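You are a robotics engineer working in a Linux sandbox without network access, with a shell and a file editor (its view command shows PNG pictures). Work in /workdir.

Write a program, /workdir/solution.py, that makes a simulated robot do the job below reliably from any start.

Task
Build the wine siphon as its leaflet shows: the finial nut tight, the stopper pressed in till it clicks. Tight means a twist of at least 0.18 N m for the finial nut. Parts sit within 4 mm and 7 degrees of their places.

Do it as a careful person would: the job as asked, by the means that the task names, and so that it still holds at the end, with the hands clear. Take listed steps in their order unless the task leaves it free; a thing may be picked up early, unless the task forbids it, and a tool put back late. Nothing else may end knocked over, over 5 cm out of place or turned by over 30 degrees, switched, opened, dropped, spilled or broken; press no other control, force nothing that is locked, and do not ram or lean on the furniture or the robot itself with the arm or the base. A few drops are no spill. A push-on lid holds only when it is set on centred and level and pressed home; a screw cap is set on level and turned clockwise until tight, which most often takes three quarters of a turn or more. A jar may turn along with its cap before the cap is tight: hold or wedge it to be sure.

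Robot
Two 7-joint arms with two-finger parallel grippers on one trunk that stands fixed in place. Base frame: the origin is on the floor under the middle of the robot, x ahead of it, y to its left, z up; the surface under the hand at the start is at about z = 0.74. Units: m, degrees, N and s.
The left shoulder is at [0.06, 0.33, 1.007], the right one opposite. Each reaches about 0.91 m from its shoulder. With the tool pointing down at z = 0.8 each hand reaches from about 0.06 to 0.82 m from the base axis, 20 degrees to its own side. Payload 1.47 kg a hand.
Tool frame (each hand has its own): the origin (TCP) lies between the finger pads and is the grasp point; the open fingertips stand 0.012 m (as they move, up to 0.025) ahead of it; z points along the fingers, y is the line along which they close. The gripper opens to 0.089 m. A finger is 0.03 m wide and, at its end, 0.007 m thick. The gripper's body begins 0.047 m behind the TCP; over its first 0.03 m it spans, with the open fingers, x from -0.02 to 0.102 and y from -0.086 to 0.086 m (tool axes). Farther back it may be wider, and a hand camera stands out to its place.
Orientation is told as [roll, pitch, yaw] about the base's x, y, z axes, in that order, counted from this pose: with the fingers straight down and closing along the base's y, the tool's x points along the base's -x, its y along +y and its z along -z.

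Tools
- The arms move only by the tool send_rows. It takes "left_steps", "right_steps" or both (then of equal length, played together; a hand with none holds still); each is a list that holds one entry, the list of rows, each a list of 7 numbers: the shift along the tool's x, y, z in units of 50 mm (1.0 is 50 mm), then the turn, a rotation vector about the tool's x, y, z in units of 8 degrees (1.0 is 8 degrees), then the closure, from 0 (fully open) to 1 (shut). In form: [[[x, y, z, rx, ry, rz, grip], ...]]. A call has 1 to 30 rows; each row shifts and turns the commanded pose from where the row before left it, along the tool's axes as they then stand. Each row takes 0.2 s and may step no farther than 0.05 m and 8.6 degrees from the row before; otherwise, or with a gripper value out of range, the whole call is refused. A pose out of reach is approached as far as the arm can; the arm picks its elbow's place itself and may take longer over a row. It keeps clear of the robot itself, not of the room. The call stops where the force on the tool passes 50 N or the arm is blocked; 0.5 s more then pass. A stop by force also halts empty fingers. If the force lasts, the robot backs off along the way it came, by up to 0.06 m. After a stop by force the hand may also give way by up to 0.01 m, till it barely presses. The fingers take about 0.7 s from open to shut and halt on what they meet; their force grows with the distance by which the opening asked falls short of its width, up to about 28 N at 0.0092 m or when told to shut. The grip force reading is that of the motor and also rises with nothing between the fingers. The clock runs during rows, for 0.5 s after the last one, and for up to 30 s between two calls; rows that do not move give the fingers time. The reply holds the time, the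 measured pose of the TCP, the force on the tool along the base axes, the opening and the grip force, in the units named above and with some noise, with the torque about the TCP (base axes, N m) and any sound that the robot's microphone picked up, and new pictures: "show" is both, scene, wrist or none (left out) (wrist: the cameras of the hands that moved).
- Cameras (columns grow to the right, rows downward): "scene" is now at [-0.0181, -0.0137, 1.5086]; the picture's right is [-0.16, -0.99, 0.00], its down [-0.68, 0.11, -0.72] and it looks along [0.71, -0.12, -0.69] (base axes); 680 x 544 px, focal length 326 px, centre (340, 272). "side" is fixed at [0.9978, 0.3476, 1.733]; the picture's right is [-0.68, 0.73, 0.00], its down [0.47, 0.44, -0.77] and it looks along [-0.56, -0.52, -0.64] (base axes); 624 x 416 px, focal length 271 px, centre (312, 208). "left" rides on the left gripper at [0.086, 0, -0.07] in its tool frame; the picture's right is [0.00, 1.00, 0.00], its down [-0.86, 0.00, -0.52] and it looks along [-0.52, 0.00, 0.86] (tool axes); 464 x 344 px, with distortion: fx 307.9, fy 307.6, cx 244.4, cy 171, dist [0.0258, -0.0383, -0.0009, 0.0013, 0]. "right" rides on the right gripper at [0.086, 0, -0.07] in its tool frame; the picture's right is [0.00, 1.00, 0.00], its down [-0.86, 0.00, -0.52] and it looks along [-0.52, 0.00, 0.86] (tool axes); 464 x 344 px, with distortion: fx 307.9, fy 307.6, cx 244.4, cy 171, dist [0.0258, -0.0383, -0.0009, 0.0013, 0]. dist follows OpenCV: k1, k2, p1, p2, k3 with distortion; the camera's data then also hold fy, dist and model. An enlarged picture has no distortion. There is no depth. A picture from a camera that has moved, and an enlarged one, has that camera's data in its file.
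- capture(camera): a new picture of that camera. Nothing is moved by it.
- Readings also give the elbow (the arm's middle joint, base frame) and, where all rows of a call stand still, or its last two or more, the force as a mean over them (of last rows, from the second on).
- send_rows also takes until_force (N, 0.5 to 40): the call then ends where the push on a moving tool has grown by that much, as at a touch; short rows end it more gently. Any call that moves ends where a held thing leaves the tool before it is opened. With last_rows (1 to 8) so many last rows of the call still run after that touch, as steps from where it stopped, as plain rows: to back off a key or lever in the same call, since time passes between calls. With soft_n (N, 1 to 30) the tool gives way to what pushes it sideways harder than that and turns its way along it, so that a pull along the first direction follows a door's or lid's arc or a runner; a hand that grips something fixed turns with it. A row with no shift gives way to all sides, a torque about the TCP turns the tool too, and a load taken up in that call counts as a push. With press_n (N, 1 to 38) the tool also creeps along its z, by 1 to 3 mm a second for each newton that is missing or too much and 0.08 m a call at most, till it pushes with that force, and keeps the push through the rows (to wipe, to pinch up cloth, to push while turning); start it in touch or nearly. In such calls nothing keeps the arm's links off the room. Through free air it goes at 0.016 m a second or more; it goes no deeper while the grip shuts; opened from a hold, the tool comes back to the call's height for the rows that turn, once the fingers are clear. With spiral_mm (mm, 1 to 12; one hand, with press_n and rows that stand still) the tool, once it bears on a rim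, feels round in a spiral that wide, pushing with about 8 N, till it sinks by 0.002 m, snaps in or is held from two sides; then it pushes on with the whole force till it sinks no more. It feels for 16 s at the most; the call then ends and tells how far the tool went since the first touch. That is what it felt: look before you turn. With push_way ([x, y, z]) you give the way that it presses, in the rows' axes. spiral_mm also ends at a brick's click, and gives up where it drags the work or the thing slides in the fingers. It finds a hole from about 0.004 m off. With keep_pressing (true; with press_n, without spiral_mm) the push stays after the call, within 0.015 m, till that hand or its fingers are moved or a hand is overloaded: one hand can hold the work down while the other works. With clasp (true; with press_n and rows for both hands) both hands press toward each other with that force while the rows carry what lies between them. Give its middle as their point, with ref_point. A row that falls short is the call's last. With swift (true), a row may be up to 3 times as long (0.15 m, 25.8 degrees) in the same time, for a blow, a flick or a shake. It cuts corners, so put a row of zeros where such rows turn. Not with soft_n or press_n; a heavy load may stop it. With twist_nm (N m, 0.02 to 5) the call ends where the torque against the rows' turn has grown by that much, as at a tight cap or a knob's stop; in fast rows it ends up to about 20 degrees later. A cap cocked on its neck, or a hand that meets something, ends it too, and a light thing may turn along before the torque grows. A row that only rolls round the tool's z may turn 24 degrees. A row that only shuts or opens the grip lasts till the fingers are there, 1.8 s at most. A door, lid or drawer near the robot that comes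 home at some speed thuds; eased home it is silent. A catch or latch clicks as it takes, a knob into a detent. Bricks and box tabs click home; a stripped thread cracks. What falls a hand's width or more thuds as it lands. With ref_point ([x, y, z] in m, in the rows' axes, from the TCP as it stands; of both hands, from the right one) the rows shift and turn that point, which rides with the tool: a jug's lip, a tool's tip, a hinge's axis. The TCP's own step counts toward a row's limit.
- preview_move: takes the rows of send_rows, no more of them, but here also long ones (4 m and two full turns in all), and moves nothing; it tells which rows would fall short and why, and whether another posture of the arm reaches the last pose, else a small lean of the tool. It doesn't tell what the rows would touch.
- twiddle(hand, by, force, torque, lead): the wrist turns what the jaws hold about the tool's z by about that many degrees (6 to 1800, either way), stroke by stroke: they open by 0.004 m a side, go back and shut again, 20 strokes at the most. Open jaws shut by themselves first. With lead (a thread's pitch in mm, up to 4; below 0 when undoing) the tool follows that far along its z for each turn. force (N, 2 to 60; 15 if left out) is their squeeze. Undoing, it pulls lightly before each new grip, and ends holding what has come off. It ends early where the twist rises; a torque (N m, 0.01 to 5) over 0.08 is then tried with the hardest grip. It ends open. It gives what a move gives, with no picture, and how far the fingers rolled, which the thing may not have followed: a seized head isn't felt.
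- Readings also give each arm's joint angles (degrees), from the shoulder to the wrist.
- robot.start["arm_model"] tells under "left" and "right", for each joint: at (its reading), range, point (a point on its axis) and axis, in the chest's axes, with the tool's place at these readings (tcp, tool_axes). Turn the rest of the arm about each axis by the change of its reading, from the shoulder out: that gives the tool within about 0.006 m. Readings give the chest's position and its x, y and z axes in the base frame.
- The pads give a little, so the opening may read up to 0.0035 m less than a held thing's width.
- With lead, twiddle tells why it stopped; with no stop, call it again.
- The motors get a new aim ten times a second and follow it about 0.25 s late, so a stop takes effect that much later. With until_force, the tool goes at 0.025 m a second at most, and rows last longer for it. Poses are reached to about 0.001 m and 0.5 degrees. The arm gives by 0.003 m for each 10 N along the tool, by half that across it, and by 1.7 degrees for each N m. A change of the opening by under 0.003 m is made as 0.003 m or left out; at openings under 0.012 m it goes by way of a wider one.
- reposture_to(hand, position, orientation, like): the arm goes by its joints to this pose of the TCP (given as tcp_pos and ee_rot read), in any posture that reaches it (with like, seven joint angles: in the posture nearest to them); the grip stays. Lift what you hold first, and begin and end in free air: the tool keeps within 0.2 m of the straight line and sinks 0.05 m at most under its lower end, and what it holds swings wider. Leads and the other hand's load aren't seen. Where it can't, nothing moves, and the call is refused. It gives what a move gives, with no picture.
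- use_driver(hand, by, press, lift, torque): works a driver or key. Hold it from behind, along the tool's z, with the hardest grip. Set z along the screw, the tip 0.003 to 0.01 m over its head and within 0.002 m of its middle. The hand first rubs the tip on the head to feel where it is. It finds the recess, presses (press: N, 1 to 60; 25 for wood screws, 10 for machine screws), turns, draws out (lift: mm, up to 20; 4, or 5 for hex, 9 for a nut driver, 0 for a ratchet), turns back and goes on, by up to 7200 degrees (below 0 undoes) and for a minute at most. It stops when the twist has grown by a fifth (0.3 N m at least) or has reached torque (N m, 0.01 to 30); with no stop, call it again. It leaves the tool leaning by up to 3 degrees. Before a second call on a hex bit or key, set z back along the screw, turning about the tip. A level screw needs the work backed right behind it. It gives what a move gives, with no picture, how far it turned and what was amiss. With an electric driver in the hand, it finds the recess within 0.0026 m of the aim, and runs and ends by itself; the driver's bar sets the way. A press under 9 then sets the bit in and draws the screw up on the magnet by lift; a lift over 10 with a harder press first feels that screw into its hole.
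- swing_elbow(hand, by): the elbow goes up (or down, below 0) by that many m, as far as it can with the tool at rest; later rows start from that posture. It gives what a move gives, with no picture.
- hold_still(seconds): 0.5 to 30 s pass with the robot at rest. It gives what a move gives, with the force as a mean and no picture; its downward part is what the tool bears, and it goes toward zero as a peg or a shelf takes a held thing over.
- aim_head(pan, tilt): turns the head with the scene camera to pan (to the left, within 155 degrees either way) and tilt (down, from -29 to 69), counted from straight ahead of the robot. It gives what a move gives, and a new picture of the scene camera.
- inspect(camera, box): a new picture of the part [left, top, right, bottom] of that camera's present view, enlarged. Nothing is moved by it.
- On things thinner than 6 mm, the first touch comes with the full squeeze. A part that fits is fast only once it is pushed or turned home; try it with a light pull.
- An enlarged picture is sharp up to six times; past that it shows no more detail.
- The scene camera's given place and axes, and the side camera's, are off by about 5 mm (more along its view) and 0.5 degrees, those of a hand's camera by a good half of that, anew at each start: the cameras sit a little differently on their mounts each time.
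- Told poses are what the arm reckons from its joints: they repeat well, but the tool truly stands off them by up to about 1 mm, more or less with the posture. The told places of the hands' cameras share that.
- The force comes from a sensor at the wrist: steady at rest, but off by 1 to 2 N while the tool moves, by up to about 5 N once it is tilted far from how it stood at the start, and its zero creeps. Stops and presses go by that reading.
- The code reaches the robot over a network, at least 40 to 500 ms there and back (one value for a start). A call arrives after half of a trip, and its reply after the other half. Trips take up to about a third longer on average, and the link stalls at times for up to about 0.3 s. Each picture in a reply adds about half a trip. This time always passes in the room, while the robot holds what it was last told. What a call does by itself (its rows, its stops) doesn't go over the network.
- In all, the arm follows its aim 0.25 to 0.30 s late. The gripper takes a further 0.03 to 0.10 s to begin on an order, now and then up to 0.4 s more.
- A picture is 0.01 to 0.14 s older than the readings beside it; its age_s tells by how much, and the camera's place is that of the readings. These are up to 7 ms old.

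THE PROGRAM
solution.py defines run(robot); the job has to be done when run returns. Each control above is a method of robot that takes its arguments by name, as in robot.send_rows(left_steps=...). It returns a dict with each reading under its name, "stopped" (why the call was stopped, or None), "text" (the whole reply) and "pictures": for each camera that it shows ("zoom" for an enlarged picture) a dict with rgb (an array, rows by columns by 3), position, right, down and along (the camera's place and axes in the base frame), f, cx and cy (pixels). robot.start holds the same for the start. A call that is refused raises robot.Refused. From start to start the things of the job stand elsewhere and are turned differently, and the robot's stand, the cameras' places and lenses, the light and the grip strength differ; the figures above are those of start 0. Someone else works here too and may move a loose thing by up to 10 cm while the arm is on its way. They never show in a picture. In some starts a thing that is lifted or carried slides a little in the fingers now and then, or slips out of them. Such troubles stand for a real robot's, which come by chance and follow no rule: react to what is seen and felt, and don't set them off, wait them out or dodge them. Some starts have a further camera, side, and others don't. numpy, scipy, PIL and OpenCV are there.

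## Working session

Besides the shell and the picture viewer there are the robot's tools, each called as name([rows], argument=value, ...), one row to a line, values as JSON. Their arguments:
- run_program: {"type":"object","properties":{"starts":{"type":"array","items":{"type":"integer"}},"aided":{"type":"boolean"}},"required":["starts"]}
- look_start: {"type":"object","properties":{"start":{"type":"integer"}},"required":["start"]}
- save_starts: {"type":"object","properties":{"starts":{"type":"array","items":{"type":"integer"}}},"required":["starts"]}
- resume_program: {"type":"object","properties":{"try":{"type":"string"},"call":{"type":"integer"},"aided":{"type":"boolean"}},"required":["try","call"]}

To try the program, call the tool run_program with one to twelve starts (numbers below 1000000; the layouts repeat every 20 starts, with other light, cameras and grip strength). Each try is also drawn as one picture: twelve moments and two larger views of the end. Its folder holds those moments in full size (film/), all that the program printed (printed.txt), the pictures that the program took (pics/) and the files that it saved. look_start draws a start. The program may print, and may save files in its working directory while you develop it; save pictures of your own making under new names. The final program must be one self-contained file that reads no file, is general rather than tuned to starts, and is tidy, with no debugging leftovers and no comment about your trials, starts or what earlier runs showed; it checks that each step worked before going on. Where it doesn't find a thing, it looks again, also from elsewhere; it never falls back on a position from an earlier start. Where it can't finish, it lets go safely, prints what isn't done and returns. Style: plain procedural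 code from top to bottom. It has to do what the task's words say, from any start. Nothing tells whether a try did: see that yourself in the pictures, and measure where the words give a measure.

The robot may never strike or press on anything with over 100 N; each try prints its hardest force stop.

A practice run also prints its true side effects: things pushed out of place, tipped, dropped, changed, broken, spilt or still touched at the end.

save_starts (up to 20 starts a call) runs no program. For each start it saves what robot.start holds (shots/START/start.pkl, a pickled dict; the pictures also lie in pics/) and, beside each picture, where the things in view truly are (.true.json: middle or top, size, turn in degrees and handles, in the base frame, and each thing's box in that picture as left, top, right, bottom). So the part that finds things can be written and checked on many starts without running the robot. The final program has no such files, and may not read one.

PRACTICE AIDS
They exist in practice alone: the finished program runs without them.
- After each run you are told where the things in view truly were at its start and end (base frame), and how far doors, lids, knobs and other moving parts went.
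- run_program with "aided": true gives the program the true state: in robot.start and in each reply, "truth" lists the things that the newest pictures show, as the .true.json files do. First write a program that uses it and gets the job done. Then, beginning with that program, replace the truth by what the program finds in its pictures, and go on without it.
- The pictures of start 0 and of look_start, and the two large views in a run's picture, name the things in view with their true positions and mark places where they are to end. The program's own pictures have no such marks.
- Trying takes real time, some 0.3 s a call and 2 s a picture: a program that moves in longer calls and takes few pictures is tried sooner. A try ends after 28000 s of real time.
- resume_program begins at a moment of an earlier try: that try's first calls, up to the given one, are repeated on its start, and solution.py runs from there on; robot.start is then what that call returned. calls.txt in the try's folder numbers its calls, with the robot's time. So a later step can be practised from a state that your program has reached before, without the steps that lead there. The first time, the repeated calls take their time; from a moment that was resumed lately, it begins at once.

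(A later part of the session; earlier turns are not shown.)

```bash
cd /workdir/dev/src; cat 30_motion.py 40_plan.py
```

```text
# ---------------------------------------------------------------- moving the arms

def call(control, **arguments):
    try:
        STATE['reply'] = getattr(STATE['robot'], control)(**arguments)
    except STATE['robot'].Refused as refusal:
        raise Trouble(f'{control} was refused: {refusal}') from None
    STATE['heard'] += str(STATE['reply'].get('heard') or '')
    return STATE['reply']


def reading(hand, name):
    return np.array(STATE['reply'][f'{hand}_{name}'])


def measured_pose(hand):
    axes = Rotation.from_euler('xyz', reading(hand, 'ee_rot'), degrees=True).as_matrix()
    return pose(reading(hand, 'tcp_pos'), axes @ np.diag([-1.0, 1.0, -1.0]))


def shoulder(hand):
    return np.array([0.06, 0.33 * SIDE[hand], 1.007])


def bearing(hand, place):
    return heading(np.asarray(place)[:3] - shoulder(hand))


def stance_of(tool, near_yaw):
    """The stance nearest to a tool pose, with its yaw counted on from near_yaw."""
    yaw = near_yaw + wrap(heading(tool[:3, 1]) - 90 - near_yaw)
    pitch = math.degrees(math.atan2(tool[:3, 2] @ turn(z=yaw)[:, 0], -tool[2, 2]))
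    return np.array([*tool[:3, 3], yaw, pitch])


def adopt_measured(hand):
    """Goes on from where the hand is. The last joint tells how far its yaw is wound."""
    tool = measured_pose(hand)
    wound = SIDE[hand] * (reading(hand, 'joint angles')[6] + 160)
    ARMS[hand]['aim'], ARMS[hand]['stance'] = tool, stance_of(tool, bearing(hand, tool[:3, 3]) + wound)


def rows_through(start, stances, closure):
    rows = []
    for stance in stances:
        goal = tool_pose(stance)
        step = np.linalg.inv(start) @ goal
        spin = Rotation.from_matrix(step[:3, :3]).as_rotvec(degrees=True)
        rows.append([*(step[:3, 3] / 0.05).tolist(), *(spin / 8).tolist(), closure])
        start = goal
    return rows


def along_way(way, marks, wanted):
    return np.stack([np.interp(wanted, marks, column) for column in way.T], axis=1)


def follow(hand, way, pace=0.03, **limits):
    """Leads the hand through the stances, pace metres a row. Tells why it stopped, if it did."""
    arm = ARMS[hand]
    way = np.vstack([arm['stance'], way])
    legs = np.diff(way, axis=0)
    lengths = np.maximum(np.linalg.norm(legs[:, :3], axis=1) / pace, np.linalg.norm(legs[:, 3:], axis=1) / 7.5)
    marks = np.concatenate([[0], np.cumsum(lengths + 1e-6)])
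    bounds = np.linspace(0, marks[-1], math.ceil(marks[-1] / 26) + 1)
    for begin, end in zip(bounds, bounds[1:]):
        count = math.ceil(end - begin) + 2
        speeds = np.minimum(1, np.minimum(np.arange(1, count + 1), np.arange(count, 0, -1)) / 2.5)
        stances = along_way(way, marks, begin + np.cumsum(speeds) / speeds.sum() * (end - begin))
        rows = rows_through(arm['aim'], [*stances, stances[-1], stances[-1]], arm['closure'])
        stopped = call('send_rows', **{hand + '_steps': [rows]}, **limits)['stopped']
        if stopped:
            passed = along_way(way, marks, np.linspace(begin, end, 2000))
            nearest = passed[np.argmin(np.linalg.norm(passed[:, :3] - reading(hand, 'tcp_pos'), axis=1))]
            if "row's line" in stopped:
                arm['stance'], arm['aim'] = nearest, tool_pose(nearest)
            else:
                adopt_measured(hand)
            return stopped
        arm['stance'], arm['aim'] = stances[-1], tool_pose(stances[-1])
    return None


def stance_error(hand, stance):
    return stance - stance_of(measured_pose(hand), stance[3])


def move(hand, way, pace=0.03):
    """A move through free air that has to arrive."""
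    goal = np.atleast_2d(way)[-1]
    for _ in range(2):
        stopped = follow(hand, way, pace)
        if stopped:
            raise Trouble(f'the {hand} hand was stopped: {stopped}')
        error = stance_error(hand, goal)
        if np.linalg.norm(error[:3]) < 0.003 and np.linalg.norm(error[3:]) < 2:
            return
        call('hold_still', seconds=0.5)
        adopt_measured(hand)
        way = goal
    raise Trouble(f'the {hand} hand falls short of {np.round(goal, 3)}')


def set_grip(hand, gap):
    """Opens the fingers to gap, or shuts them with 0. Returns the opening that results."""
    ARMS[hand]['closure'] = float(np.clip(1 - gap / WIDEST, 0, 1))
    call('send_rows', **{hand + '_steps': [[[0, 0, 0, 0, 0, 0, ARMS[hand]['closure']]] * 2]})
    return float(reading(hand, 'finger_gap'))


# ---------------------------------------------------------------- planning

FOREARM = np.array([(along, across, 0.17 * along - 0.06) for along in np.arange(-0.03, 0.28, 0.03)
                    for across in np.arange(-0.12, 0.13, 0.03) if abs(across) < 0.1 + 0.1 * along])


def wound_by(hand, stance):
    return SIDE[hand] * (stance[3] - bearing(hand, stance))


def strain(hand, stance):
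    """0 for a stance well within the arm's range, 1 near its limit."""
    tool = tool_pose(stance)
    back = shoulder(hand) - carry(tool, [0, 0, -0.247])
    along = back @ tool[:3, 2]
    stretch = math.hypot(along, np.linalg.norm(back - along * tool[:3, 2]) - 0.076)
    across = max(-SIDE[hand] * stance[1], SIDE[hand] * back[1] - 0.33)
    return max(0, (stretch - 0.56) / 0.075, (0.25 - math.hypot(*back[:2])) / 0.08, (across - 0.12) / 0.09,
               (abs(wound_by(hand, stance) - 157) - 115) / 25)


def forearm_points(hand, tool):
    """Points under the wrist and under all ways that the forearm may take from there."""
    wrist = carry(tool, [0, 0, -0.247])
    back = shoulder(hand) - wrist
    inward = back - back @ tool[:3, 2] * tool[:3, 2]
    return carry(pose(wrist + 0.076 * inward / np.linalg.norm(inward), turn(z=heading(back))), FOREARM)


def room(hand, stance, maps, points):
    """How far the hand could sink from a stance before its fingers, its body or the forearm came too near something."""
    tool = tool_pose(stance)
    return min(clearance(maps[0], carry(tool, points[0])), clearance(maps[1], carry(tool, points[1])) - 0.006,
               clearance(maps[2], forearm_points(hand, tool)))


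def vantage(hand, stance, rise, tilts=(1,)):
    """A stance over the given one, as high and as nearly upright as the arm's range and the room allow."""
    maps, points = height_map(ARMS[hand]['holds']), hand_points(WIDEST * (1 - ARMS[hand]['closure']))
    for tilt, share in itertools.product(tilts, (1, 0.7, 0.4)):
        above = raised(stance, rise * share) * [1, 1, 1, 1, tilt]
        if strain(hand, above) <= 1 and room(hand, above, maps, points) > 0.005:
            break
    return above


def lacking(hand, stance, maps, points):
    """How far a stance has to be raised for the points and the forearm to pass well over everything."""
    tool = tool_pose(stance)
    return max(0, 0.02 - clearance(maps[2], np.vstack([carry(tool, points), forearm_points(hand, tool)])))


def route(hand, start, goal, maps, points):
    """Stances from start to goal that keep the points over everything and the arm in range, or None."""
    def drawn_in(stance):
        reach = stance[:2] - shoulder(hand)[:2]
        return np.array([*(shoulder(hand)[:2] + reach * 0.45 / np.linalg.norm(reach)), *stance[2:]])

    limit = max(1, strain(hand, start), strain(hand, goal)) + 0.1
    for corners in ([start, goal], [start, drawn_in(start), drawn_in(goal), goal]):
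        way = np.vstack([np.linspace(a, b, math.ceil(max(abs(b - a) / [0.012, 0.012, 0.03, 5, 4])) + 2)
                         for a, b in zip(corners, corners[1:])])
        way[:, 2] += [lacking(hand, stance, maps, points) for stance in way]
        way[:, 2] = np.minimum(np.maximum.accumulate(way[:, 2]), np.maximum.accumulate(way[::-1, 2])[::-1])
        if max(strain(hand, stance) for stance in way) <= limit:
            return np.vstack([way, goal])
    return None


def in_reach(hand, stances):
    """Asks the robot whether the hand can follow these stances from where it is."""
    way = np.vstack([ARMS[hand]['stance'], stances])
    marks = np.cumsum(np.r_[0, np.linalg.norm(np.diff(way, axis=0) / [1, 1, 1, 250, 100], axis=1) + 1e-6])
    stances = along_way(way, marks, np.linspace(0, marks[-1], 31)[1:])
    rows = rows_through(ARMS[hand]['aim'], stances, ARMS[hand]['closure'])
    try:
        text = STATE['robot'].preview_move(**{hand + '_steps': [rows]})['text']
    except STATE['robot'].Refused:
        return True
    if 'fall short' in text: note('preview', text[text.index('fall short'):][:200])
    return 'fall short' not in text


def upright(where):
    return where[2, 2] > 0.7


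def on_end(where):
    return abs(where[2, 2]) > 0.7


def leans(where, yaw):
    """How far a part's axis leans along a heading, and how far across it."""
    along, across, up = where[:3, 2] @ turn(z=yaw)
    return math.degrees(math.atan2(along, up)), math.degrees(math.asin(min(1, abs(across))))


def pad_spot(name, grip, *holds):
    """The point of the tool that meets the grip's point, with the pads' corners clear in each pose and pitch."""
    across, back = np.meshgrid(np.arange(-11, 11.1, 0.5), np.arange(0, 14, 0.25))
    merit = np.minimum(back, 0.35 * (15.5 - abs(across))) + 0.01 * back
    for where, pitch in holds:
        below, lean = grip.point[2] - grip.lowest, math.radians(pitch)
        if name not in DROOPS and not near_seat(name, where):
            below = carry(where, grip.point)[2] - TABLE - 0.0025
        merit[15.5 * abs(math.sin(lean)) - across * math.sin(lean) + back * math.cos(lean) > below * 1000] = -1
    best = merit.argmax()
    spot = np.array([across.flat[best] / 1000, 0, finger_reach(grip.width) - back.flat[best] / 1000])
    return spot if merit.flat[best] > 1 else None


def stance_at(point, spot, yaw, pitch):
    """The stance that brings a spot of the tool to a point."""
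    return np.array([*(point - tool_pose([0, 0, 0, yaw, pitch])[:3, :3] @ spot), yaw, pitch])


def fouls(name, grip, where, stance):
    """Tells whether some other piece of a part would meet the fingers or the gripper's body."""
    x, y, z = carry(np.linalg.inv(tool_pose(stance)) @ where, SHAPES[name][0][:, 0]).T
    between = (abs(x) < 0.015) & (z < finger_reach(grip.width) - 0.002)
    return z.min() < -0.044 or abs(y[between]).max(initial=0) > grip.width / 2 + 0.004


def load_points(name, held):
    """A held part as points in the tool's frame. The post may slide down as far as its stud."""
    corners = SHAPES[name][0][:, 0]
    return carry(held, np.vstack([corners, corners - [0, 0, 0.04 * (name == 'post')]]))


def facing(where):
    """The heading of a standing part's x axis, or of a lying part's bottom."""
    return heading(where[:3, 0] if on_end(where) else -where[:3, 2])


def top_over_pads(name, grip, stance):
    lowest = carry(tool_pose(stance), hand_points(grip.width)[0])[:, 2].min()
    return carry(PLACES[name], SHAPES[name][1])[..., 2].max() - lowest


def seat_of(name):
    seat = SEATS[name]
    base = PLACES[seat.parent] if seat.parent in ('foot', *RIDERS['foot']) else seat_of(seat.parent)
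    return pose(carry(base, seat.mouth) - [0, 0, seat.depth], turn(z=facing(PLACES['foot']) + SEAT_YAWS.get(name, 0)))


def near_seat(name, where):
    return np.linalg.norm(where[:3, 3] - seat_of(name)[:3, 3]) < 0.015


def slots_of(name):
    return [PLACES['holder'] @ IN_HOLDER[name]] if name in IN_HOLDER else []


def in_slot(name, where):
    return any(abs(slot - where)[:3, 3].max() < 0.005 and tilt_of(where) < 10 for slot in slots_of(name))


def depth_at(name, goal):
    """How deep a part goes in on its way to goal."""
    return SEATS[name].depth if near_seat(name, goal) else 0.052 * in_slot(name, goal)


def tip_stance(point, yaw, pitch):
    """The stance that sets the lowest part of the shut fingertips on a point."""
    return stance_at(point, [np.clip(pitch / 500, -0.014, 0.014), 0, finger_reach(0)], yaw, pitch)


def rate(hand, stance, maps, points, rise, stroke=0):
    """Winds a stance into the wrist's range and tells how awkward it is, with room to rise and to turn."""
    stance[3] += SIDE[hand] * (wrap(wound_by(hand, stance) - 157) + 157 - wound_by(hand, stance))
    effort = max(strain(hand, stance - [0, 0, 0, stroke, 0]), strain(hand, raised(stance, rise)))
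    if effort > 1.13 or room(hand, stance, maps, points) < 0:
        return math.inf, stance
    tight = clearance(maps[2], carry(tool_pose(stance), points[1])) < 0.015
    return effort ** 2 + 2 * (effort > 1) + 0.5 * tight + abs(wound_by(hand, stance) - 60) / 600, stance


def options(name, grip, where, goal, maps):
    """Plans to take a part where it is and to set it at goal, the best first."""
    points, screwing = hand_points(grip.opening), name == 'nut' and near_seat(name, goal)
    step = {'arm': 180, 'leaf': 90, 'post': 90}.get(name, 15) if on_end(where) else 180
    extras = [0] if screwing else [0, 11, -11, 22, -22, 33, -33, 44, -44]
    rise, plans, ends = depth_at(name, goal) + 0.03, [], {}
    for hand, offset, extra in itertools.product(SIDE, range(0, 360, step), extras):
        along, across = leans(where, facing(where) + offset)
        tipping = 4 * round(wrap(along - leans(goal, facing(goal) + offset)[0]) / 4)
        pitch = extra - tipping / (1 if screwing else 2)
        if across > (20 if name in PERIODS else 8) or max(abs(pitch), abs(pitch + tipping)) > 57:
            continue
        spot = pad_spot(name, grip, (where, pitch), (goal, pitch + tipping))
        if spot is None:
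            continue
        grasp = stance_at(carry(where, grip.point), spot, facing(where) + offset, pitch)
        first, grasp = rate(hand, grasp, maps, points, 0.07)
        if first == math.inf or fouls(name, grip, where, grasp):
            continue
        first += abs(pitch) / 30 + across / 20
        first += sum(0.3 + 0.3 * (abs(yaw - grasp[3]) < 40) for tried, yaw in STATE['failed'] if tried == hand)
        for spin in range(0, 360, PERIODS.get(name, 15) if upright(goal) else 360):
            key = hand, (offset + spin) % 360, pitch + tipping, *spot
            if key not in ends:
                release = stance_at(carry(goal, grip.point), spot, facing(goal) + offset + spin, pitch + tipping)
                ends[key] = rate(hand, release, maps, points, rise, 100 * screwing)
            second, release = ends[key]
            if second < math.inf:
                cost = first + second + abs(release[3] - grasp[3]) / 600 + 0.6 * (name in PERIODS and spin > 0)
                plans.append(Plan(cost, hand, grip, spot, grasp, release))
    return sorted(plans, key=lambda plan: plan.cost)
```

```bash
cd /workdir/dev/src; sed -n 1,360p 50_steps.py
```

```text
# ---------------------------------------------------------------- looking around

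def look(hand):
    rows, columns = STATE['robot'].start['pictures'][hand]['rgb'].shape[:2]
    picture = STATE['robot'].inspect(camera=hand, box=[0, 0, columns, rows])['pictures']['zoom']
    tool = measured_pose(hand)
    if ARMS[hand]['holds']:
        PLACES[ARMS[hand]['holds']] = tool @ ARMS[hand]['held']
    return view_of(picture, hand, tool, float(reading(hand, 'finger_gap')))


def lookout(hand, x, y, z):
    side = SIDE[hand]
    return np.array([x, y, z, side * max(0, side * bearing(hand, [x, y, z]) + 25), 0])


def moving_points(hand):
    """The hand, as it is and as it is told to open, and what it holds, in the tool's frame."""
    arm = ARMS[hand]
    points = [*hand_points(float(reading(hand, 'finger_gap'))), *hand_points(WIDEST * (1 - arm['closure']))]
    return np.vstack([*points, load_points(arm['holds'], arm['held'])] if arm['holds'] else points)


def holding(hand):
    """Tells whether the fingers are still as far apart as when they closed on their part."""
    return abs(reading(hand, 'finger_gap') - ARMS[hand]['gap']) < 0.002


def check_hold(hand):
    if ARMS[hand]['holds'] and not holding(hand):
        raise Trouble(f"the {ARMS[hand]['holds']} has slipped")


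def travel(hand, goal):
    """Takes the hand, with what it holds, over everything to a stance."""
    arm = ARMS[hand]
    start = arm['stance']
    if 'foreign' not in STATE or np.all(abs(goal - start) < [0.012, 0.012, 1, 8, 5]):
        high = max(goal[2], start[2])
        way = np.array([raised(start, high - start[2]), raised(goal, high - goal[2]), goal])
    else:
        way = route(hand, start, goal, height_map(arm['holds']), moving_points(hand))
    if way is None:
        raise Trouble(f'the {hand} hand finds no way to {np.round(goal, 3)}')
    if way[0, 2] > start[2] + 0.02:
        move(hand, way[0], pace=0.01 if arm['holds'] else 0.03)
        check_hold(hand)
    move(hand, way, pace=0.02 if arm['holds'] else 0.03)
    check_hold(hand)


def park(hand):
    """Takes the hand to its own side, high over the table, with the arm in its usual posture."""
    goal = lookout(hand, 0.33, 0.42 * SIDE[hand], TABLE + 0.32)
    if abs(ARMS[hand]['stance'] - goal).max() < 0.01:
        return
    if 'foreign' not in STATE:
        goal[3] += 360 * round((ARMS[hand]['stance'][3] - goal[3]) / 360)
    travel(hand, goal)
    if abs(reading(hand, 'joint angles') - POSTURE).max() > 35:
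        note('reposture', hand, reading(hand, 'joint angles'))
        call('reposture_to', hand=hand, position=goal[:3].tolist(), orientation=[0, 0, wrap(goal[3])], like=POSTURE)
        adopt_measured(hand)


def overview(spots):
    """Pictures of the table from these spots of either hand."""
    views = {hand: [] for hand in SIDE}
    for hand in SIDE:
        ARMS[hand]['closure'] = 0.0
        park(hand)
    for hand, side in SIDE.items():
        for x, y, height in spots:
            travel(hand, lookout(hand, x, y * side, TABLE + height))
            views[hand].append(look(hand))
        park(hand)
        if not PLACES:
            calibrate(hand, views[hand])
    return views['left'] + views['right']


def views_around(place):
    """Three pictures of a place on the table, from different sides."""
    hand, other = ('left', 'right') if place[1] > 0 else ('right', 'left')
    park(other)
    ARMS[hand]['closure'] = 0.0
    maps, points, views = height_map(), moving_points(hand), []
    for turned in (0, 55, 110):
        stance = lookout(hand, *place, TABLE + 0.25) + [0, 0, 0, SIDE[hand] * turned, 0]
        reach = place - 0.04 * turn(z=stance[3])[:2, 0] - shoulder(hand)[:2]
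        stance[:2] = shoulder(hand)[:2] + reach * np.clip(np.linalg.norm(reach), 0.25, 0.62) / np.linalg.norm(reach)
        travel(hand, raised(stance, lacking(hand, stance, maps, points)))
        views.append(look(hand))
    return views


def survey():
    """Finds the foot, the holder and the loose parts, and what else is in the way."""
    views, spare, bare = overview(LOOKOUTS[0]), LOOKOUTS[1:], None
    for name in ('foot', 'holder', 'cork', 'arm', 'cup', 'leaf', 'dish', 'nut'):
        if name == 'holder':
            STATE['wood'] = wood_tint(views)
            bare = bare_wood(views)
            PLACES.update(IN_HOLDER, holder=pose())
            RIDERS['holder'] += IN_HOLDER
        while not find(name, views, bare):
            if not spare:
                raise Trouble(f'the {name} is not to be seen')
            views += overview(spare.pop(0))
            bare = None if bare is None else bare_wood(views)
    for hand in SIDE:
        calibrate_depth(hand, views)
    STATE['top'] = table_top(views)
    chart(views)


def spotted(name, views, places, least):
    """Searches the views for a thing. A part may also have dropped into its seat, or back into the holder."""
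    if name in RIDERS:
        return find(name, views, bare_wood(views), least=0.4)
    seats = [seat_of(name) @ DROOPS.get(name, pose())] if SEATS[name].parent in ('foot', *RIDERS['foot']) else []
    if not find_fallen(name, views, places, slots_of(name) + seats, least):
        return False
    RIDERS['holder'] += [name] * in_slot(name, PLACES[name])
    return True


def search(name):
    """Finds a lost thing: around its last place, or else around the likeliest one on the whole table."""
    last = PLACES[name]
    for spots, least in ((None, 0.75), (LOOKOUTS[0], 0.75), (None, 0.6), (LOOKOUTS[1], 0.6)):
        record(name, last)
        if spots and not spotted(name, overview(spots), TILES, least):
            continue
        for _ in range(3):
            place = centre_of(name, PLACES[name])[:2]
            views = views_around(place)
            if not spotted(name, views, [place], least):
                break
            if np.linalg.norm(centre_of(name, PLACES[name])[:2] - place) < 0.045:
                chart(views)
                return
    raise Trouble(f'the {name} is not to be seen')


def miss(name):
    LOST.add(name)
    raise Trouble(f'the {name} is not where it should be')


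def refit(name, views, spread, about=(0, 0, 0), axes=np.eye(3)):
    """Measures a thing near its recorded place, turning it about a point of its own. Gives its pose and the share."""
    others = [mesh[1] for mesh in scenery(name, *RIDERS.get(name, ()))]
    where, share = fit(views, with_riders(name), PLACES[name], spread, others, pose(carry(PLACES[name], about), axes))
    note('refit', name, round(share, 2), ((carry(where, about) - carry(PLACES[name], about)) * 1000).round(1), Rotation.from_matrix(where[:3, :3] @ PLACES[name][:3, :3].T).as_rotvec(degrees=True).round(1))
    return where, share


def adjust(name, views, spread, about=(0, 0, 0)):
    """Corrects the place of a part that rests in another thing. Tells whether it showed there."""
    where, share = refit(name, views, spread, about)
    if share > SEEN:
        PLACES[name] = where
    return share > SEEN


def confirm(name, views):
    """Updates the place of a thing on the table. It is missed if the last view should show it and doesn't."""
    outline, _ = outline_points(placed(SHAPES[name], PLACES[name]), views[-1]['camera'][:3, 3], 0.003, [])
    if name in RIDERS and in_frame(views[-1], project(views[-1], outline)).mean() < 0.3:
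        return
    keyed = name in PERIODS or not on_end(PLACES[name])
    spread = np.array([3, 3, 0, 0, 0, keyed * 0.25 / abs(SHAPES[name][1]).max()])
    about = GRIPS[name][0].point if name in GRIPS else (0, 0, 0)
    where, share = refit(name, views[-1:], spread, about)
    if share < SEEN:
        miss(name)
    if len(views) > 1:
        joint, joint_share = refit(name, views, spread / 2, about)
        where = joint if joint_share > 0.8 * share else where
    record(name, where)


# ---------------------------------------------------------------- taking a part

def settle(hand, stance):
    """Brings the hand exactly to a stance nearby. Gives the offset that its aim needs for that."""
    offset = np.zeros(5)
    for _ in range(4):
        move(hand, stance + offset, pace=0.01)
        error = stance_error(hand, stance)
        if np.linalg.norm(error[:2]) < 0.0005:
            break
        offset += error * [1, 1, 0, 0, 0]
    return offset


def choose(name, goal, grips):
    """The best plan to move a part to goal that the arm can follow, with the other hand out of the way."""
    for hand in SIDE:
        if abs(reading(hand, 'joint angles')[2]) > 60:
            park(hand)
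    maps = height_map(name)
    for plan in (plan for grip in grips for plan in options(name, grip, PLACES[name], goal, maps)[:40]):
        hand, points = plan.hand, np.vstack(hand_points(plan.grip.opening))
        there = route(hand, ARMS[hand]['stance'], plan.grasp, maps, points)
        points = np.vstack([points, load_points(name, np.linalg.inv(tool_pose(plan.grasp)) @ PLACES[name])])
        onward = route(hand, plan.grasp, raised(plan.release, depth_at(name, goal) + 0.015), maps, points)
        if there is not None and onward is not None:
            park('left' if hand == 'right' else 'right')
            if in_reach(hand, np.vstack([there, onward, plan.release])):
                STATE['tried'] = hand, plan.grasp[3]
                note('plan', name, hand, plan.grasp.round(3), plan.release.round(3), (plan.spot * 1000).round(1), plan.grip.point, plan.grip.opening)
                return plan
    return None


def approach(name, plan):
    """Looks at a part from above and from close by. Gives the stance that grips it."""
    hand, grip, planned = plan.hand, plan.grip, PLACES[name]
    base = 'holder' if name in RIDERS['holder'] else 'foot' if near_seat(name, planned) else None
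    hover = top_over_pads(name, grip, plan.grasp) + 0.012
    ARMS[hand]['closure'] = 1 - grip.opening / WIDEST
    stance, views = plan.grasp, []
    for close in (False, True):
        travel(hand, raised(stance, hover) if close else vantage(hand, raised(stance, hover), 0.06, (0, 0.5, 1)))
        views.append(look(hand))
        confirm(base or name, views)
        if base and not adjust(name, views, (0.7, 0.7, 0, 0.3, 0.3, name in PERIODS), grip.point) and close:
            miss(name)
        turned = wrap(facing(PLACES[name]) - facing(planned))
        stance = stance_at(carry(PLACES[name], grip.point), plan.spot, plan.grasp[3] + turned, plan.grasp[4])
        if np.linalg.norm(stance[:2] - plan.grasp[:2]) > 0.012 or abs(turned) > 15:
            miss(name)
    return stance + settle(hand, raised(stance, hover))


def feel(hand, way, pace, limit):
    """A slow move that ends at a touch. Tells whether there was one."""
    stopped = follow(hand, way, pace, until_force=limit)
    if stopped and 'as much as was asked' not in stopped:
        raise Trouble(f'the {hand} hand was stopped: {stopped}')
    return bool(stopped)


def take(name, plan):
    """Grips a part, and notes how it sits in the fingers."""
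    hand, grip, arm = plan.hand, plan.grip, ARMS[plan.hand]
    stance = approach(name, plan)
    for limit in (4, 5):
        if not feel(hand, raised(stance, -0.0006), 0.004, limit):
            break
    if stance_error(hand, stance)[2] < -0.0025:
        raise Trouble(f'the hand touched something on its way to the {name}')
    if arm['stance'][2] > stance[2] + 0.0001:
        move(hand, raised(arm['stance'], 0.001))
    gap = set_grip(hand, 0)
    note('gripped', name, gap, (stance_error(hand, stance) * [1000, 1000, 1000, 1, 1]).round(1), reading(hand, 'joint angles').round(), reading(hand, 'elbow').round(2))
    if abs(gap - grip.width) > 0.004:
        raise Trouble(f'the fingers closed to {gap * 1000:.0f} mm on the {name}')
    # The pads centre the part, turn its axis into their plane and lie flat on its faces.
    axes = tool_pose(stance)[:3, :3].T @ PLACES[name][:3, :3]
    across = turn(z=heading(axes[1]) - wrap(heading(axes[1]), 90) * (name in PERIODS))[:, 0]
    held = pose(axes=axes @ Rotation.align_vectors([axes[1]], [across])[0].as_matrix())
    middle = carry(np.linalg.inv(measured_pose(hand)) @ PLACES[name], grip.point)
    held[:3, 3] = middle * [1, 0, 1] - carry(held, grip.point)
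    arm.update(holds=name, grip=grip, gap=gap, held=held, taken=held, origin=(stance, PLACES[name]))
    unlist(name)


def measure_held(hand, view):
    """Updates how the part sits in the fingers, where it may have slid down or swung."""
    arm = ARMS[hand]
    name, point = arm['holds'], arm['grip'].point
    PLACES[name] = view['tool'] @ arm['taken']
    where, share = refit(name, [view], (0.4, 0.3, 0.4, 0.5, 1, 0.5), point, view['tool'][:3, :3])
    share -= 100 * max(0, np.linalg.norm(carry(where, point) - carry(PLACES[name], point)) - 0.0008)
    for spread in ((0.7, 0.3, 4, 0.7, 1.5, 0.7), (0.7, 0.3, 4, 1, 7, 1), (1, 0.3, 10, 1.5, 16, 1.5)):
        if share < 0.75:
            slid, slid_share = refit(name, [view], spread, point, turn(z=arm['stance'][3]))
            slid_share -= 0.004 * angle_between(slid[:3, 2], PLACES[name][:3, 2])
            if slid_share > share + 0.1: note('SLID', name)
            if slid_share > share + 0.1:
                where, share, arm['taken'] = slid, slid_share, np.linalg.inv(view['tool']) @ slid
    if share < 0.25:
        raise Trouble(f'the {name} does not show in the fingers')
    PLACES[name], arm['held'] = where, np.linalg.inv(view['tool']) @ where


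# ---------------------------------------------------------------- setting a part down

def aligned(hand, near, goal):
    """The stance near a planned one that puts what the hand holds at goal."""
    name, held = ARMS[hand]['holds'], ARMS[hand]['held']
    stance = np.array([0, 0, 0, near[3], wrap(leans(tool_pose(np.zeros(5)) @ held, 0)[0] - leans(goal, near[3])[0])])
    if name in PERIODS and upright(goal):
        stance[3] += wrap(facing(goal) - facing(tool_pose(stance) @ held), PERIODS[name])
    stance[:3] = goal[:3, 3] - (tool_pose(stance) @ held)[:3, 3]
    return stance


def lower(hand, stance, depth, slack, push):
    """Lowers the hand by feel from just over a mouth, giving way sideways. Tells how far it stays above the stance."""
    arm, offset = ARMS[hand], settle(hand, raised(stance, max(depth, slack) + 0.004))
    calm, short = reading(hand, 'wrist_force'), -math.inf
    for limit in (3, 3.5, (3.5 + push) / 2, max(push, 3.5)):
        aim = raised(stance + offset, -0.006)
        if not feel(hand, [[*aim[:2], *arm['stance'][2:]], aim], 0.002, limit):
            note('lower', limit, False)
            break
        short, force = -stance_error(hand, stance)[2], reading(hand, 'wrist_force') - calm
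        note('lower', limit, True, round(short * 1000, 1), force.round(1))
        if short < slack / 2 or (short > depth - 0.001 and limit > 3):
            break
        offset[:2] += np.clip(force[:2] * 0.0005, -0.001, 0.001)
        if arm['holds'] == 'arm' and slack < short < depth / 2:     # Its hub binds on the post if its ring hangs low.
            stance = aligned(hand, stance, tool_pose(stance) @ arm['held'] @ pose(axes=turn(y=-2.5)))
            note('rock')
            move(hand, raised(stance + offset, short), pace=0.002)
    return short


def stud_place(view):
    """Where the stud's tip is. The post has play in its socket, so the foot alone does not tell."""
    guess = PLACES['foot'] @ pose([0, -0.049, 0.016])
    where, share = fit([view], STUD, guess, (1, 1, 0, 0, 0, 0), [mesh[1] for mesh in scenery('post', 'nut')], size=0.01)
    note('stud', round(share, 2), ((where - seat_of('nut'))[:2, 3] * 1000).round(1))
    return (where if share > 0.45 else seat_of('nut'))[:2, 3]


def line_up(hand, name, release):
    """Carries the held part over its seat and measures both. Gives the stance that seats it."""
    seat, views = SEATS[name], []
    for close in (False, True):
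        stance = raised(aligned(hand, release, seat_of(name)), seat.depth + 0.011)
        travel(hand, stance if close else vantage(hand, stance, 0.04))
        views.append(look(hand))
        measure_held(hand, views[-1])
        confirm('foot', views)
        if seat.parent != 'foot':
            adjust(seat.parent, views, (1, 1, 0, 0.3, 0.3, seat.parent in PERIODS), seat.mouth)
    STATE['axes'].append(seat_of('dish')[:2, 3])
    goal = seat_of(name)
    if name == 'nut':
        goal[:2, 3] = stud_place(views[0])
    if name == 'arm':       # Its ring may sag in the fingers.
        goal = goal @ pose(axes=turn(y=-1.5))
    stance = aligned(hand, release, goal)
    if name == 'nut' and (abs(stance[4]) > 3.5 or np.linalg.norm(stance[:2] - goal[:2, 3]) > 0.0025):
        raise Trouble('the nut has slid off the middle of the fingers')
    return stance


def insert(hand, name, release):
    """Lowers the held part into its seat. Where it lands on the rim, it is measured anew and tried all around."""
    seat, rims = SEATS[name], []
    for radius, count in ((0, 1), (0, 1), (0.0014, 5), (0.0026, 7)):
        stance = line_up(hand, name, release)
        for angle in np.arange(count) * 2 * math.pi / count:
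            note('insert', name)
```

```bash
cd /workdir/dev/src; sed -n 361,701p 50_steps.py
```

```text
            aside = [radius * math.cos(angle), radius * math.sin(angle), 0, 0, 0]
            short = lower(hand, stance + aside, seat.depth, seat.slack, seat.push)
            check_hold(hand)
            if short < -0.005:
                LOST.update(RIDERS['foot'][-1:] if name in DROOPS else ())
                raise Trouble(f'nothing bears the {name}')
            if short < seat.slack and stance[2] + short < max(rims, default=math.inf) - 0.002:
                return
            rims.append(stance[2] + short)
            move(hand, raised(ARMS[hand]['stance'], max(seat.depth - short, 0) + 0.005), pace=0.005)
    raise Trouble(f'the {name} does not go into its place')


def centre(hand, name):
    """Shifts the held part within the play of its seat, so that the stack stays over the dish."""
    tool, axes = measured_pose(hand), np.array(STATE['axes'])
    axis = np.median(axes[np.linalg.norm(axes - axes[-1], axis=1) < 0.006], axis=0)
    off = axis - carry(tool @ ARMS[hand]['held'], ARMS[hand]['grip'].point)[:2]
    shift = off * min(0.8, PLAY[name] / (np.linalg.norm(off) + 1e-9))
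    note('centre', name, (off * 1000).round(1))
    if np.linalg.norm(shift) > 0.0005:
        settle(hand, stance_of(tool, ARMS[hand]['stance'][3]) + [*shift, 0.0004, 0, 0])


def let_go(hand):
    """Opens the fingers a little and lifts them straight up, clear of what they held."""
    arm = ARMS[hand]
    name, arm['holds'] = arm['holds'], None
    PLACES[name] = measured_pose(hand) @ arm['held']
    set_grip(hand, arm['grip'].opening)
    move(hand, raised(arm['stance'], top_over_pads(name, arm['grip'], arm['stance']) + 0.03), pace=0.01)


def leave_at(hand, goal):
    """Lets go of a part that rests at goal."""
    name = ARMS[hand]['holds']
    let_go(hand)
    PLACES[name] = goal
    RIDERS['holder'] += [name] * in_slot(name, goal)


def set_down(hand, release, goal):
    """Sets what the hand holds on the table or into the holder."""
    name = ARMS[hand]['holds']
    travel(hand, raised(aligned(hand, release, goal), depth_at(name, goal) + 0.025))
    measure_held(hand, look(hand))
    if lower(hand, aligned(hand, release, goal), depth_at(name, goal), 0.005, 5) < -0.005:
        raise Trouble(f'nothing bears the {name}')
    leave_at(hand, goal)


def put_back(hand):
    """Takes a part back to where it came from, however far it has slid in the fingers."""
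    arm, tool = ARMS[hand], measured_pose(hand)
    name, (stance, origin) = arm['holds'], arm['origin']
    depth = depth_at(name, origin) + 0.02
    if not holding(hand):
        length = SHAPES[name][1][..., 2].max()
        hanging = pose(tool[:3, 3] - [0, 0, length + 0.02])
        arm.update(gap=reading(hand, 'finger_gap'), held=np.linalg.inv(tool) @ hanging)
        depth += length - (carry(origin, arm['grip'].point)[2] - origin[2, 3])
    if np.any(abs(arm['stance'] - stance) > [0.003, 0.003, 1, 3, 3]):
        travel(hand, raised(stance, depth))
    lower(hand, stance, min(depth, arm['stance'][2] - stance[2]) - 0.004, 0.005, 5)
    leave_at(hand, origin)


def free_places(name, rest):
    """Poses for a part on bare table, the best first: roomy, near the part and away from the foot."""
    clear = STATE['free'] & (height_map(name)[0] <= 0)
    margins = cv2.distanceTransform(clear.astype(np.uint8), cv2.DIST_L2, 5) * CELL
    from_part, from_foot = (np.linalg.norm(CELLS - PLACES[thing][:2, 3], axis=2) for thing in (name, 'foot'))
    merit = 4 * np.minimum(margins, 0.09) + 2 * np.minimum(from_foot, 0.24) - from_part - CELLS[..., 0]
    merit[margins < 0.03] = -math.inf
    for _ in range(8):
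        spot = CELLS[np.unravel_index(merit.argmax(), GRID)]
        merit[np.linalg.norm(CELLS - spot, axis=2) < 0.06] = -math.inf
        for yaw in range(0, 360, 30) if name in PERIODS or not upright(rest) else [0]:
            where = pose([*spot, TABLE], turn(z=yaw)) @ rest
            if margins[cells_under(carry(where, SHAPES[name][0][:, 0]))].min() > 0.018:
                yield where


def drag(name):
    """Slides a part that no hand can take towards bare table, under the shut fingertips."""
    maps, points, corners = height_map(name), hand_points(0), carry(PLACES[name], SHAPES[name][0][:, 0])
    crowding = cv2.GaussianBlur(np.clip(maps[0] + 0.03 * ~STATE['free'], 0, 0.06), (0, 0), 12)
    crowding += 0.1 * (maps[0] > corners[:, 2].min() - TABLE + 0.005)
    way = min((0.045 * turn(z=yaw)[:, 0] for yaw in range(0, 360, 15)),
              key=lambda way: sum(crowding[cells_under(corners + way * share)].mean() for share in (0.2, 0.5, 1)))
    tops, found = np.unique(corners[corners[:, 2] > corners[:, 2].max() - 0.003].round(3), axis=0), []
    for hand, top, yaw, pitch in itertools.product(SIDE, tops[::len(tops) // 8 + 1], range(0, 360, 20), (0, 40, -40)):
        cost, stance = rate(hand, tip_stance(top, yaw, pitch), maps, points, 0.05)
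        if cost < math.inf:
            cost += abs(pitch) / 30 + 10 * np.linalg.norm(top - centre_of(name, PLACES[name]) - 0.3 * way)
            found.append((cost + rate(hand, stance + [*way, 0, 0], maps, points, 0.05)[0], hand, stance))
    cost, hand, stance = min(found, key=lambda option: option[0], default=(math.inf, None, None))
    LOST.add(name)
    if cost == math.inf or name in RIDERS['holder'] or corners[:, 2].min() > TABLE + 0.022:
        raise Trouble(f'no hand can take the {name}')
    STATE['tried'] = hand, stance[3]
    note('drag', name, hand, stance.round(3), way.round(3))
    park('left' if hand == 'right' else 'right')
    ARMS[hand]['closure'] = 1.0
    travel(hand, raised(stance, 0.02))
    if feel(hand, raised(stance, -0.008), 0.0015, 3):
        start = raised(stance_of(measured_pose(hand), stance[3]), -0.0012)
        feel(hand, [start, start + [*way, 0, 0]], 0.003, 12)
    move(hand, raised(ARMS[hand]['stance'], 0.03), pace=0.01)


def stopovers(name):
    """Poses from which a part can go on to its seat, the best first: standing, or else lying."""
    maps = height_map(name)
    yield from slots_of(name) * (name in TOPPLING and name not in RIDERS['holder'])
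    for tilt in RESTS[name][name in TOPPLING:2]:
        ranked = []
        for rank, goal in enumerate(free_places(name, resting(name, turn(y=tilt)))):
            standing = slots_of(name)[0] if name in TOPPLING else pose([*goal[:2, 3], TABLE])
            plans = options(name, GRIPS[name][0], goal, standing if tilt else seat_of(name), maps)
            ranked += [(plan.cost + 0.005 * rank, rank, goal) for plan in plans[:1]]
        yield from (goal for _, _, goal in sorted(ranked)[:30])


def relay(name):
    """Moves a part that cannot go straight to its seat."""
    maps = height_map(name)
    grips = [grip for grip in GRIPS[name] if options(name, grip, PLACES[name], PLACES[name], maps)]
    for goal in stopovers(name) if grips else ():
        plan = choose(name, goal, grips)
        if plan:
            take(name, plan)
            set_down(plan.hand, plan.release, goal)
            travel(plan.hand, vantage(plan.hand, ARMS[plan.hand]['stance'], 0.02, (0, 0.5, 1)))
            confirm('holder' if name in RIDERS['holder'] else name, [look(plan.hand)])
            return
    drag(name)


# ---------------------------------------------------------------- making parts fast

def screw(hand):
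    """Turns the nut that the hand holds on the stud until it is tight."""
    arm = ARMS[hand]
    start, rolled = np.array([*PLACES['nut'][:2, 3], *arm['stance'][2:4], 0]), 0
    for _ in range(8):
        reply = call('twiddle', hand=hand, by=540, lead=1.0, torque=0.26)
        stopped, rolled = reply['stopped'] or '', rolled + reply['fingers rolled']
        STATE['turns'] += reply['fingers rolled'] / 360
        if 'torque asked for' in stopped and STATE['turns'] < 3:
            call('twiddle', hand=hand, by=-360 * (STATE['turns'] + 1), lead=-1.0)
            stopped = 'it jams, with nothing to clamp yet'
        arm['closure'] = 1.0 if holding(hand) else 1 - float(reading(hand, 'finger_gap')) / WIDEST
        adopt_measured(hand)
        note('twiddle', rolled, stopped, reading(hand, 'finger_gap'), ((arm['stance'] - start) * [1000, 1000, 1000, 1, 1]).round(1))
        if 'nothing' in stopped:
            raise Trouble(f'the nut does not run on its thread: {stopped}')
        if 'torque asked for' in stopped:
            arm['held'] = np.linalg.inv(measured_pose(hand)) @ pose([0, 0, -THREAD]) @ seat_of('nut')
            return True
        move(hand, raised(start, -min(rolled / 360000, THREAD)), pace=0.002)
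    return False


def clicked():
    return 'snap' in STATE['heard'] or 'click' in STATE['heard']


def press(hand):
    """Pushes straight down in small steps until the stopper clicks, and takes the push off again."""
    calm, start = reading(hand, 'wrist_force'), stance_of(measured_pose(hand), ARMS[hand]['stance'][3])
    for _ in range(30):
        drift = stance_error(hand, start)
        if clicked() or reading(hand, 'wrist_force')[2] - calm[2] > 33 or drift[2] > 0.005:
            break
        if follow(hand, raised(ARMS[hand]['stance'], -0.0013) + drift * [0.7, 0.7, 0, 0, 0], pace=0.0015):
            break
    note('press', (reading(hand, 'wrist_force') - calm).round(1), (stance_error(hand, start) * [1000, 1000, 1000, 1, 1]).round(1), clicked())
    move(hand, stance_of(measured_pose(hand), start[3]), pace=0.002)
    return clicked()


def press_with_tips(hand):
    """Presses the stopper home with the shut fingertips."""
    set_grip(hand, 0)
    lower(hand, tip_stance(carry(PLACES['stopper'], [0, 0, 0.025]), *ARMS[hand]['stance'][3:]), 0, 0.005, 3)
    press(hand)
    move(hand, raised(ARMS[hand]['stance'], 0.04), pace=0.01)
    set_grip(hand, GRIPS['stopper'][0].opening)
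    return clicked()


# ---------------------------------------------------------------- the steps of the leaflet

def in_seat(name):
    where, seat = PLACES[name], seat_of(name)
    off = where[:3, 3] - seat[:3, 3]
    return (np.linalg.norm(off[:2]) < MAY_STRAY.get(name, 0.0036) and -0.01 < off[2] < SEATS[name].slack + 0.001
            and tilt_of(where) < MAY_LEAN.get(name, 4.5)
            and abs(wrap(facing(where) - facing(seat), PERIODS.get(name, 1))) < 6)


def shows_at_seat(name, hand, sunk=0.0):
    """Measures a part that should rest in its seat, from a second side if it seems not to. Tells whether it shows."""
    expected = pose([0, 0, -sunk]) @ seat_of(name) @ DROOPS.get(name, pose())
    keyed, loose = 3 * (name in PERIODS), 2 * (name in DROOPS)
    views = [look(hand)]
    while True:
        PLACES[name] = expected
        near, share = refit(name, views, (1, 1, 0.2 + loose / 3, 0.7 + loose, 0.7 + loose, keyed))
        far, far_share = refit(name, views, (2, 2, 5, 5, 5, keyed))
        PLACES[name] = far if far_share > share + 0.06 else near
        note('sits', name, round(max(share, far_share), 2), ((PLACES[name] - expected)[:3, 3] * 1000).round(1), round(angle_between(PLACES[name][:3, 2], [0, 0, 1]), 1), in_seat(name))
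        if in_seat(name) and share > 0.48:
            PLACES[name] = near
            return True
        if len(views) > 1:
            return max(share, far_share) > 0.45
        sides = [raised(ARMS[hand]['stance'], 0.02) + [0, 0, 0, by, 0] for by in (40, -40, 20, -20)]
        travel(hand, min(sides, key=lambda stance: max(0.7, strain(hand, stance))))
        views.append(look(hand))


def clear_hand(hand):
    """Puts back what the hand still holds. An empty hand is lifted clear, and what has left it counts as lost."""
    arm = ARMS[hand]
    name, gap = arm['holds'], set_grip(hand, WIDEST * (1 - arm['closure']))
    if name and arm['closure'] == 1 and gap > 0.004:
        put_back(hand)
        return
    if name:
        PLACES[name], arm['holds'], STATE['fallen'] = measured_pose(hand) @ arm['held'], None, name
        LOST.add(name)
    if gap > 0.004:
        set_grip(hand, min(WIDEST, gap + 0.015))
    follow(hand, vantage(hand, arm['stance'], 0.06), pace=0.01)
    adopt_measured(hand)
    if name and np.linalg.norm(arm['stance'][:2] - seat_of(name)[:2, 3]) < 0.03:
        set_grip(hand, WIDEST)
        travel(hand, vantage(hand, arm['stance'], 0, (0, 0.5, 1)))
        if shows_at_seat(name, hand):
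            LOST.remove(name)


def stand_up(name):
    """One try at standing a lying part on the table. Tells whether it stands."""
    if not upright(PLACES[name]):
        relay(name)
    return upright(PLACES[name])


def add_part(name):
    """One try at a step of the leaflet. Tells whether the part is fast in its place afterwards."""
    if in_seat(name) and name not in ('nut', 'stopper'):
        return True
    plan = choose(name, seat_of(name), GRIPS[name][:2])
    if not plan:
        relay(name)
        return False
    if name == 'post' and STATE.pop('fallen', None) == 'post':
        LOST.add('cup')     # It may have been struck, and under the arm it will be out of reach.
        return False
    hand = plan.hand
    take(name, plan)
    if not in_seat(name):
        insert(hand, name, plan.release)
        PLACES[name] = measured_pose(hand) @ ARMS[hand]['held']
        STATE.update(turns=0, heard='')
    fast = screw(hand) if name == 'nut' else press(hand) if name == 'stopper' else True
    if name in PLAY:
        centre(hand, name)
    let_go(hand)
    if not shows_at_seat(name, hand, THREAD * (name == 'nut' and fast)):
        miss(name)
    if name == 'stopper' and in_seat(name) and not fast:
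        fast = press_with_tips(hand) and shows_at_seat(name, hand)
    return fast and in_seat(name)


def unbuilt():
    return [name for name in SEATS if name not in RIDERS['foot']]


def build_up_to(name):
    """One try at the first step that is still to do. Tells whether the given part is built."""
    part = unbuilt()[0]
    if add_part(part):
        RIDERS['foot'].append(part)
    return name in RIDERS['foot']


def persist(step, name):
    """Tries a step until it has worked, clearing the hand after each mishap. Tells whether it has."""
    STATE['failed'], mishap = [], False
    for _ in range(12):
        try:
            if mishap:
                clear_hand(STATE['tried'][0])
                STATE['failed'] += [] if LOST else [STATE['tried']]
            mishap = False
            for thing in sorted(LOST):
                search(thing)
                LOST.remove(thing)
            if step(name):
                return True
        except Trouble as trouble:
            print(f'Trying again, as {trouble}.')
            note('TROUBLE', name, trouble)
            mishap = True
    return False


def build():
    survey()
    persist(stand_up, 'nut')
    for name in SEATS:
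        if not persist(build_up_to, name):
            raise Trouble(f'the {unbuilt()[0]} could not be set in its place')
        if name == 'nut':
            PLACES.update({part: seat_of(part) for part in DROOPS})


def run(robot):
    STATE.update(robot=robot, reply=robot.start, top=True, tried=('right', 0), axes=[], heard='', turns=0)
    for hand in SIDE:
        ARMS[hand] = dict(closure=0.0, mount=pose(), holds=None)
        adopt_measured(hand)
    try:
        build()
    except Trouble as trouble:
        print(f'Giving up, as {trouble}.')
    for hand in sorted(SIDE, key=lambda hand: hand != STATE['tried'][0]):
        for _ in range(3):
            try:
                if ARMS[hand]['holds']:
                    clear_hand(hand)
                park(hand)
                break
            except Trouble as trouble:
                print(f'While clearing the {hand} hand, {trouble}.')
    print('Not done: ' + ', '.join(unbuilt()) + '.' if unbuilt() else 'The siphon is built.')
```

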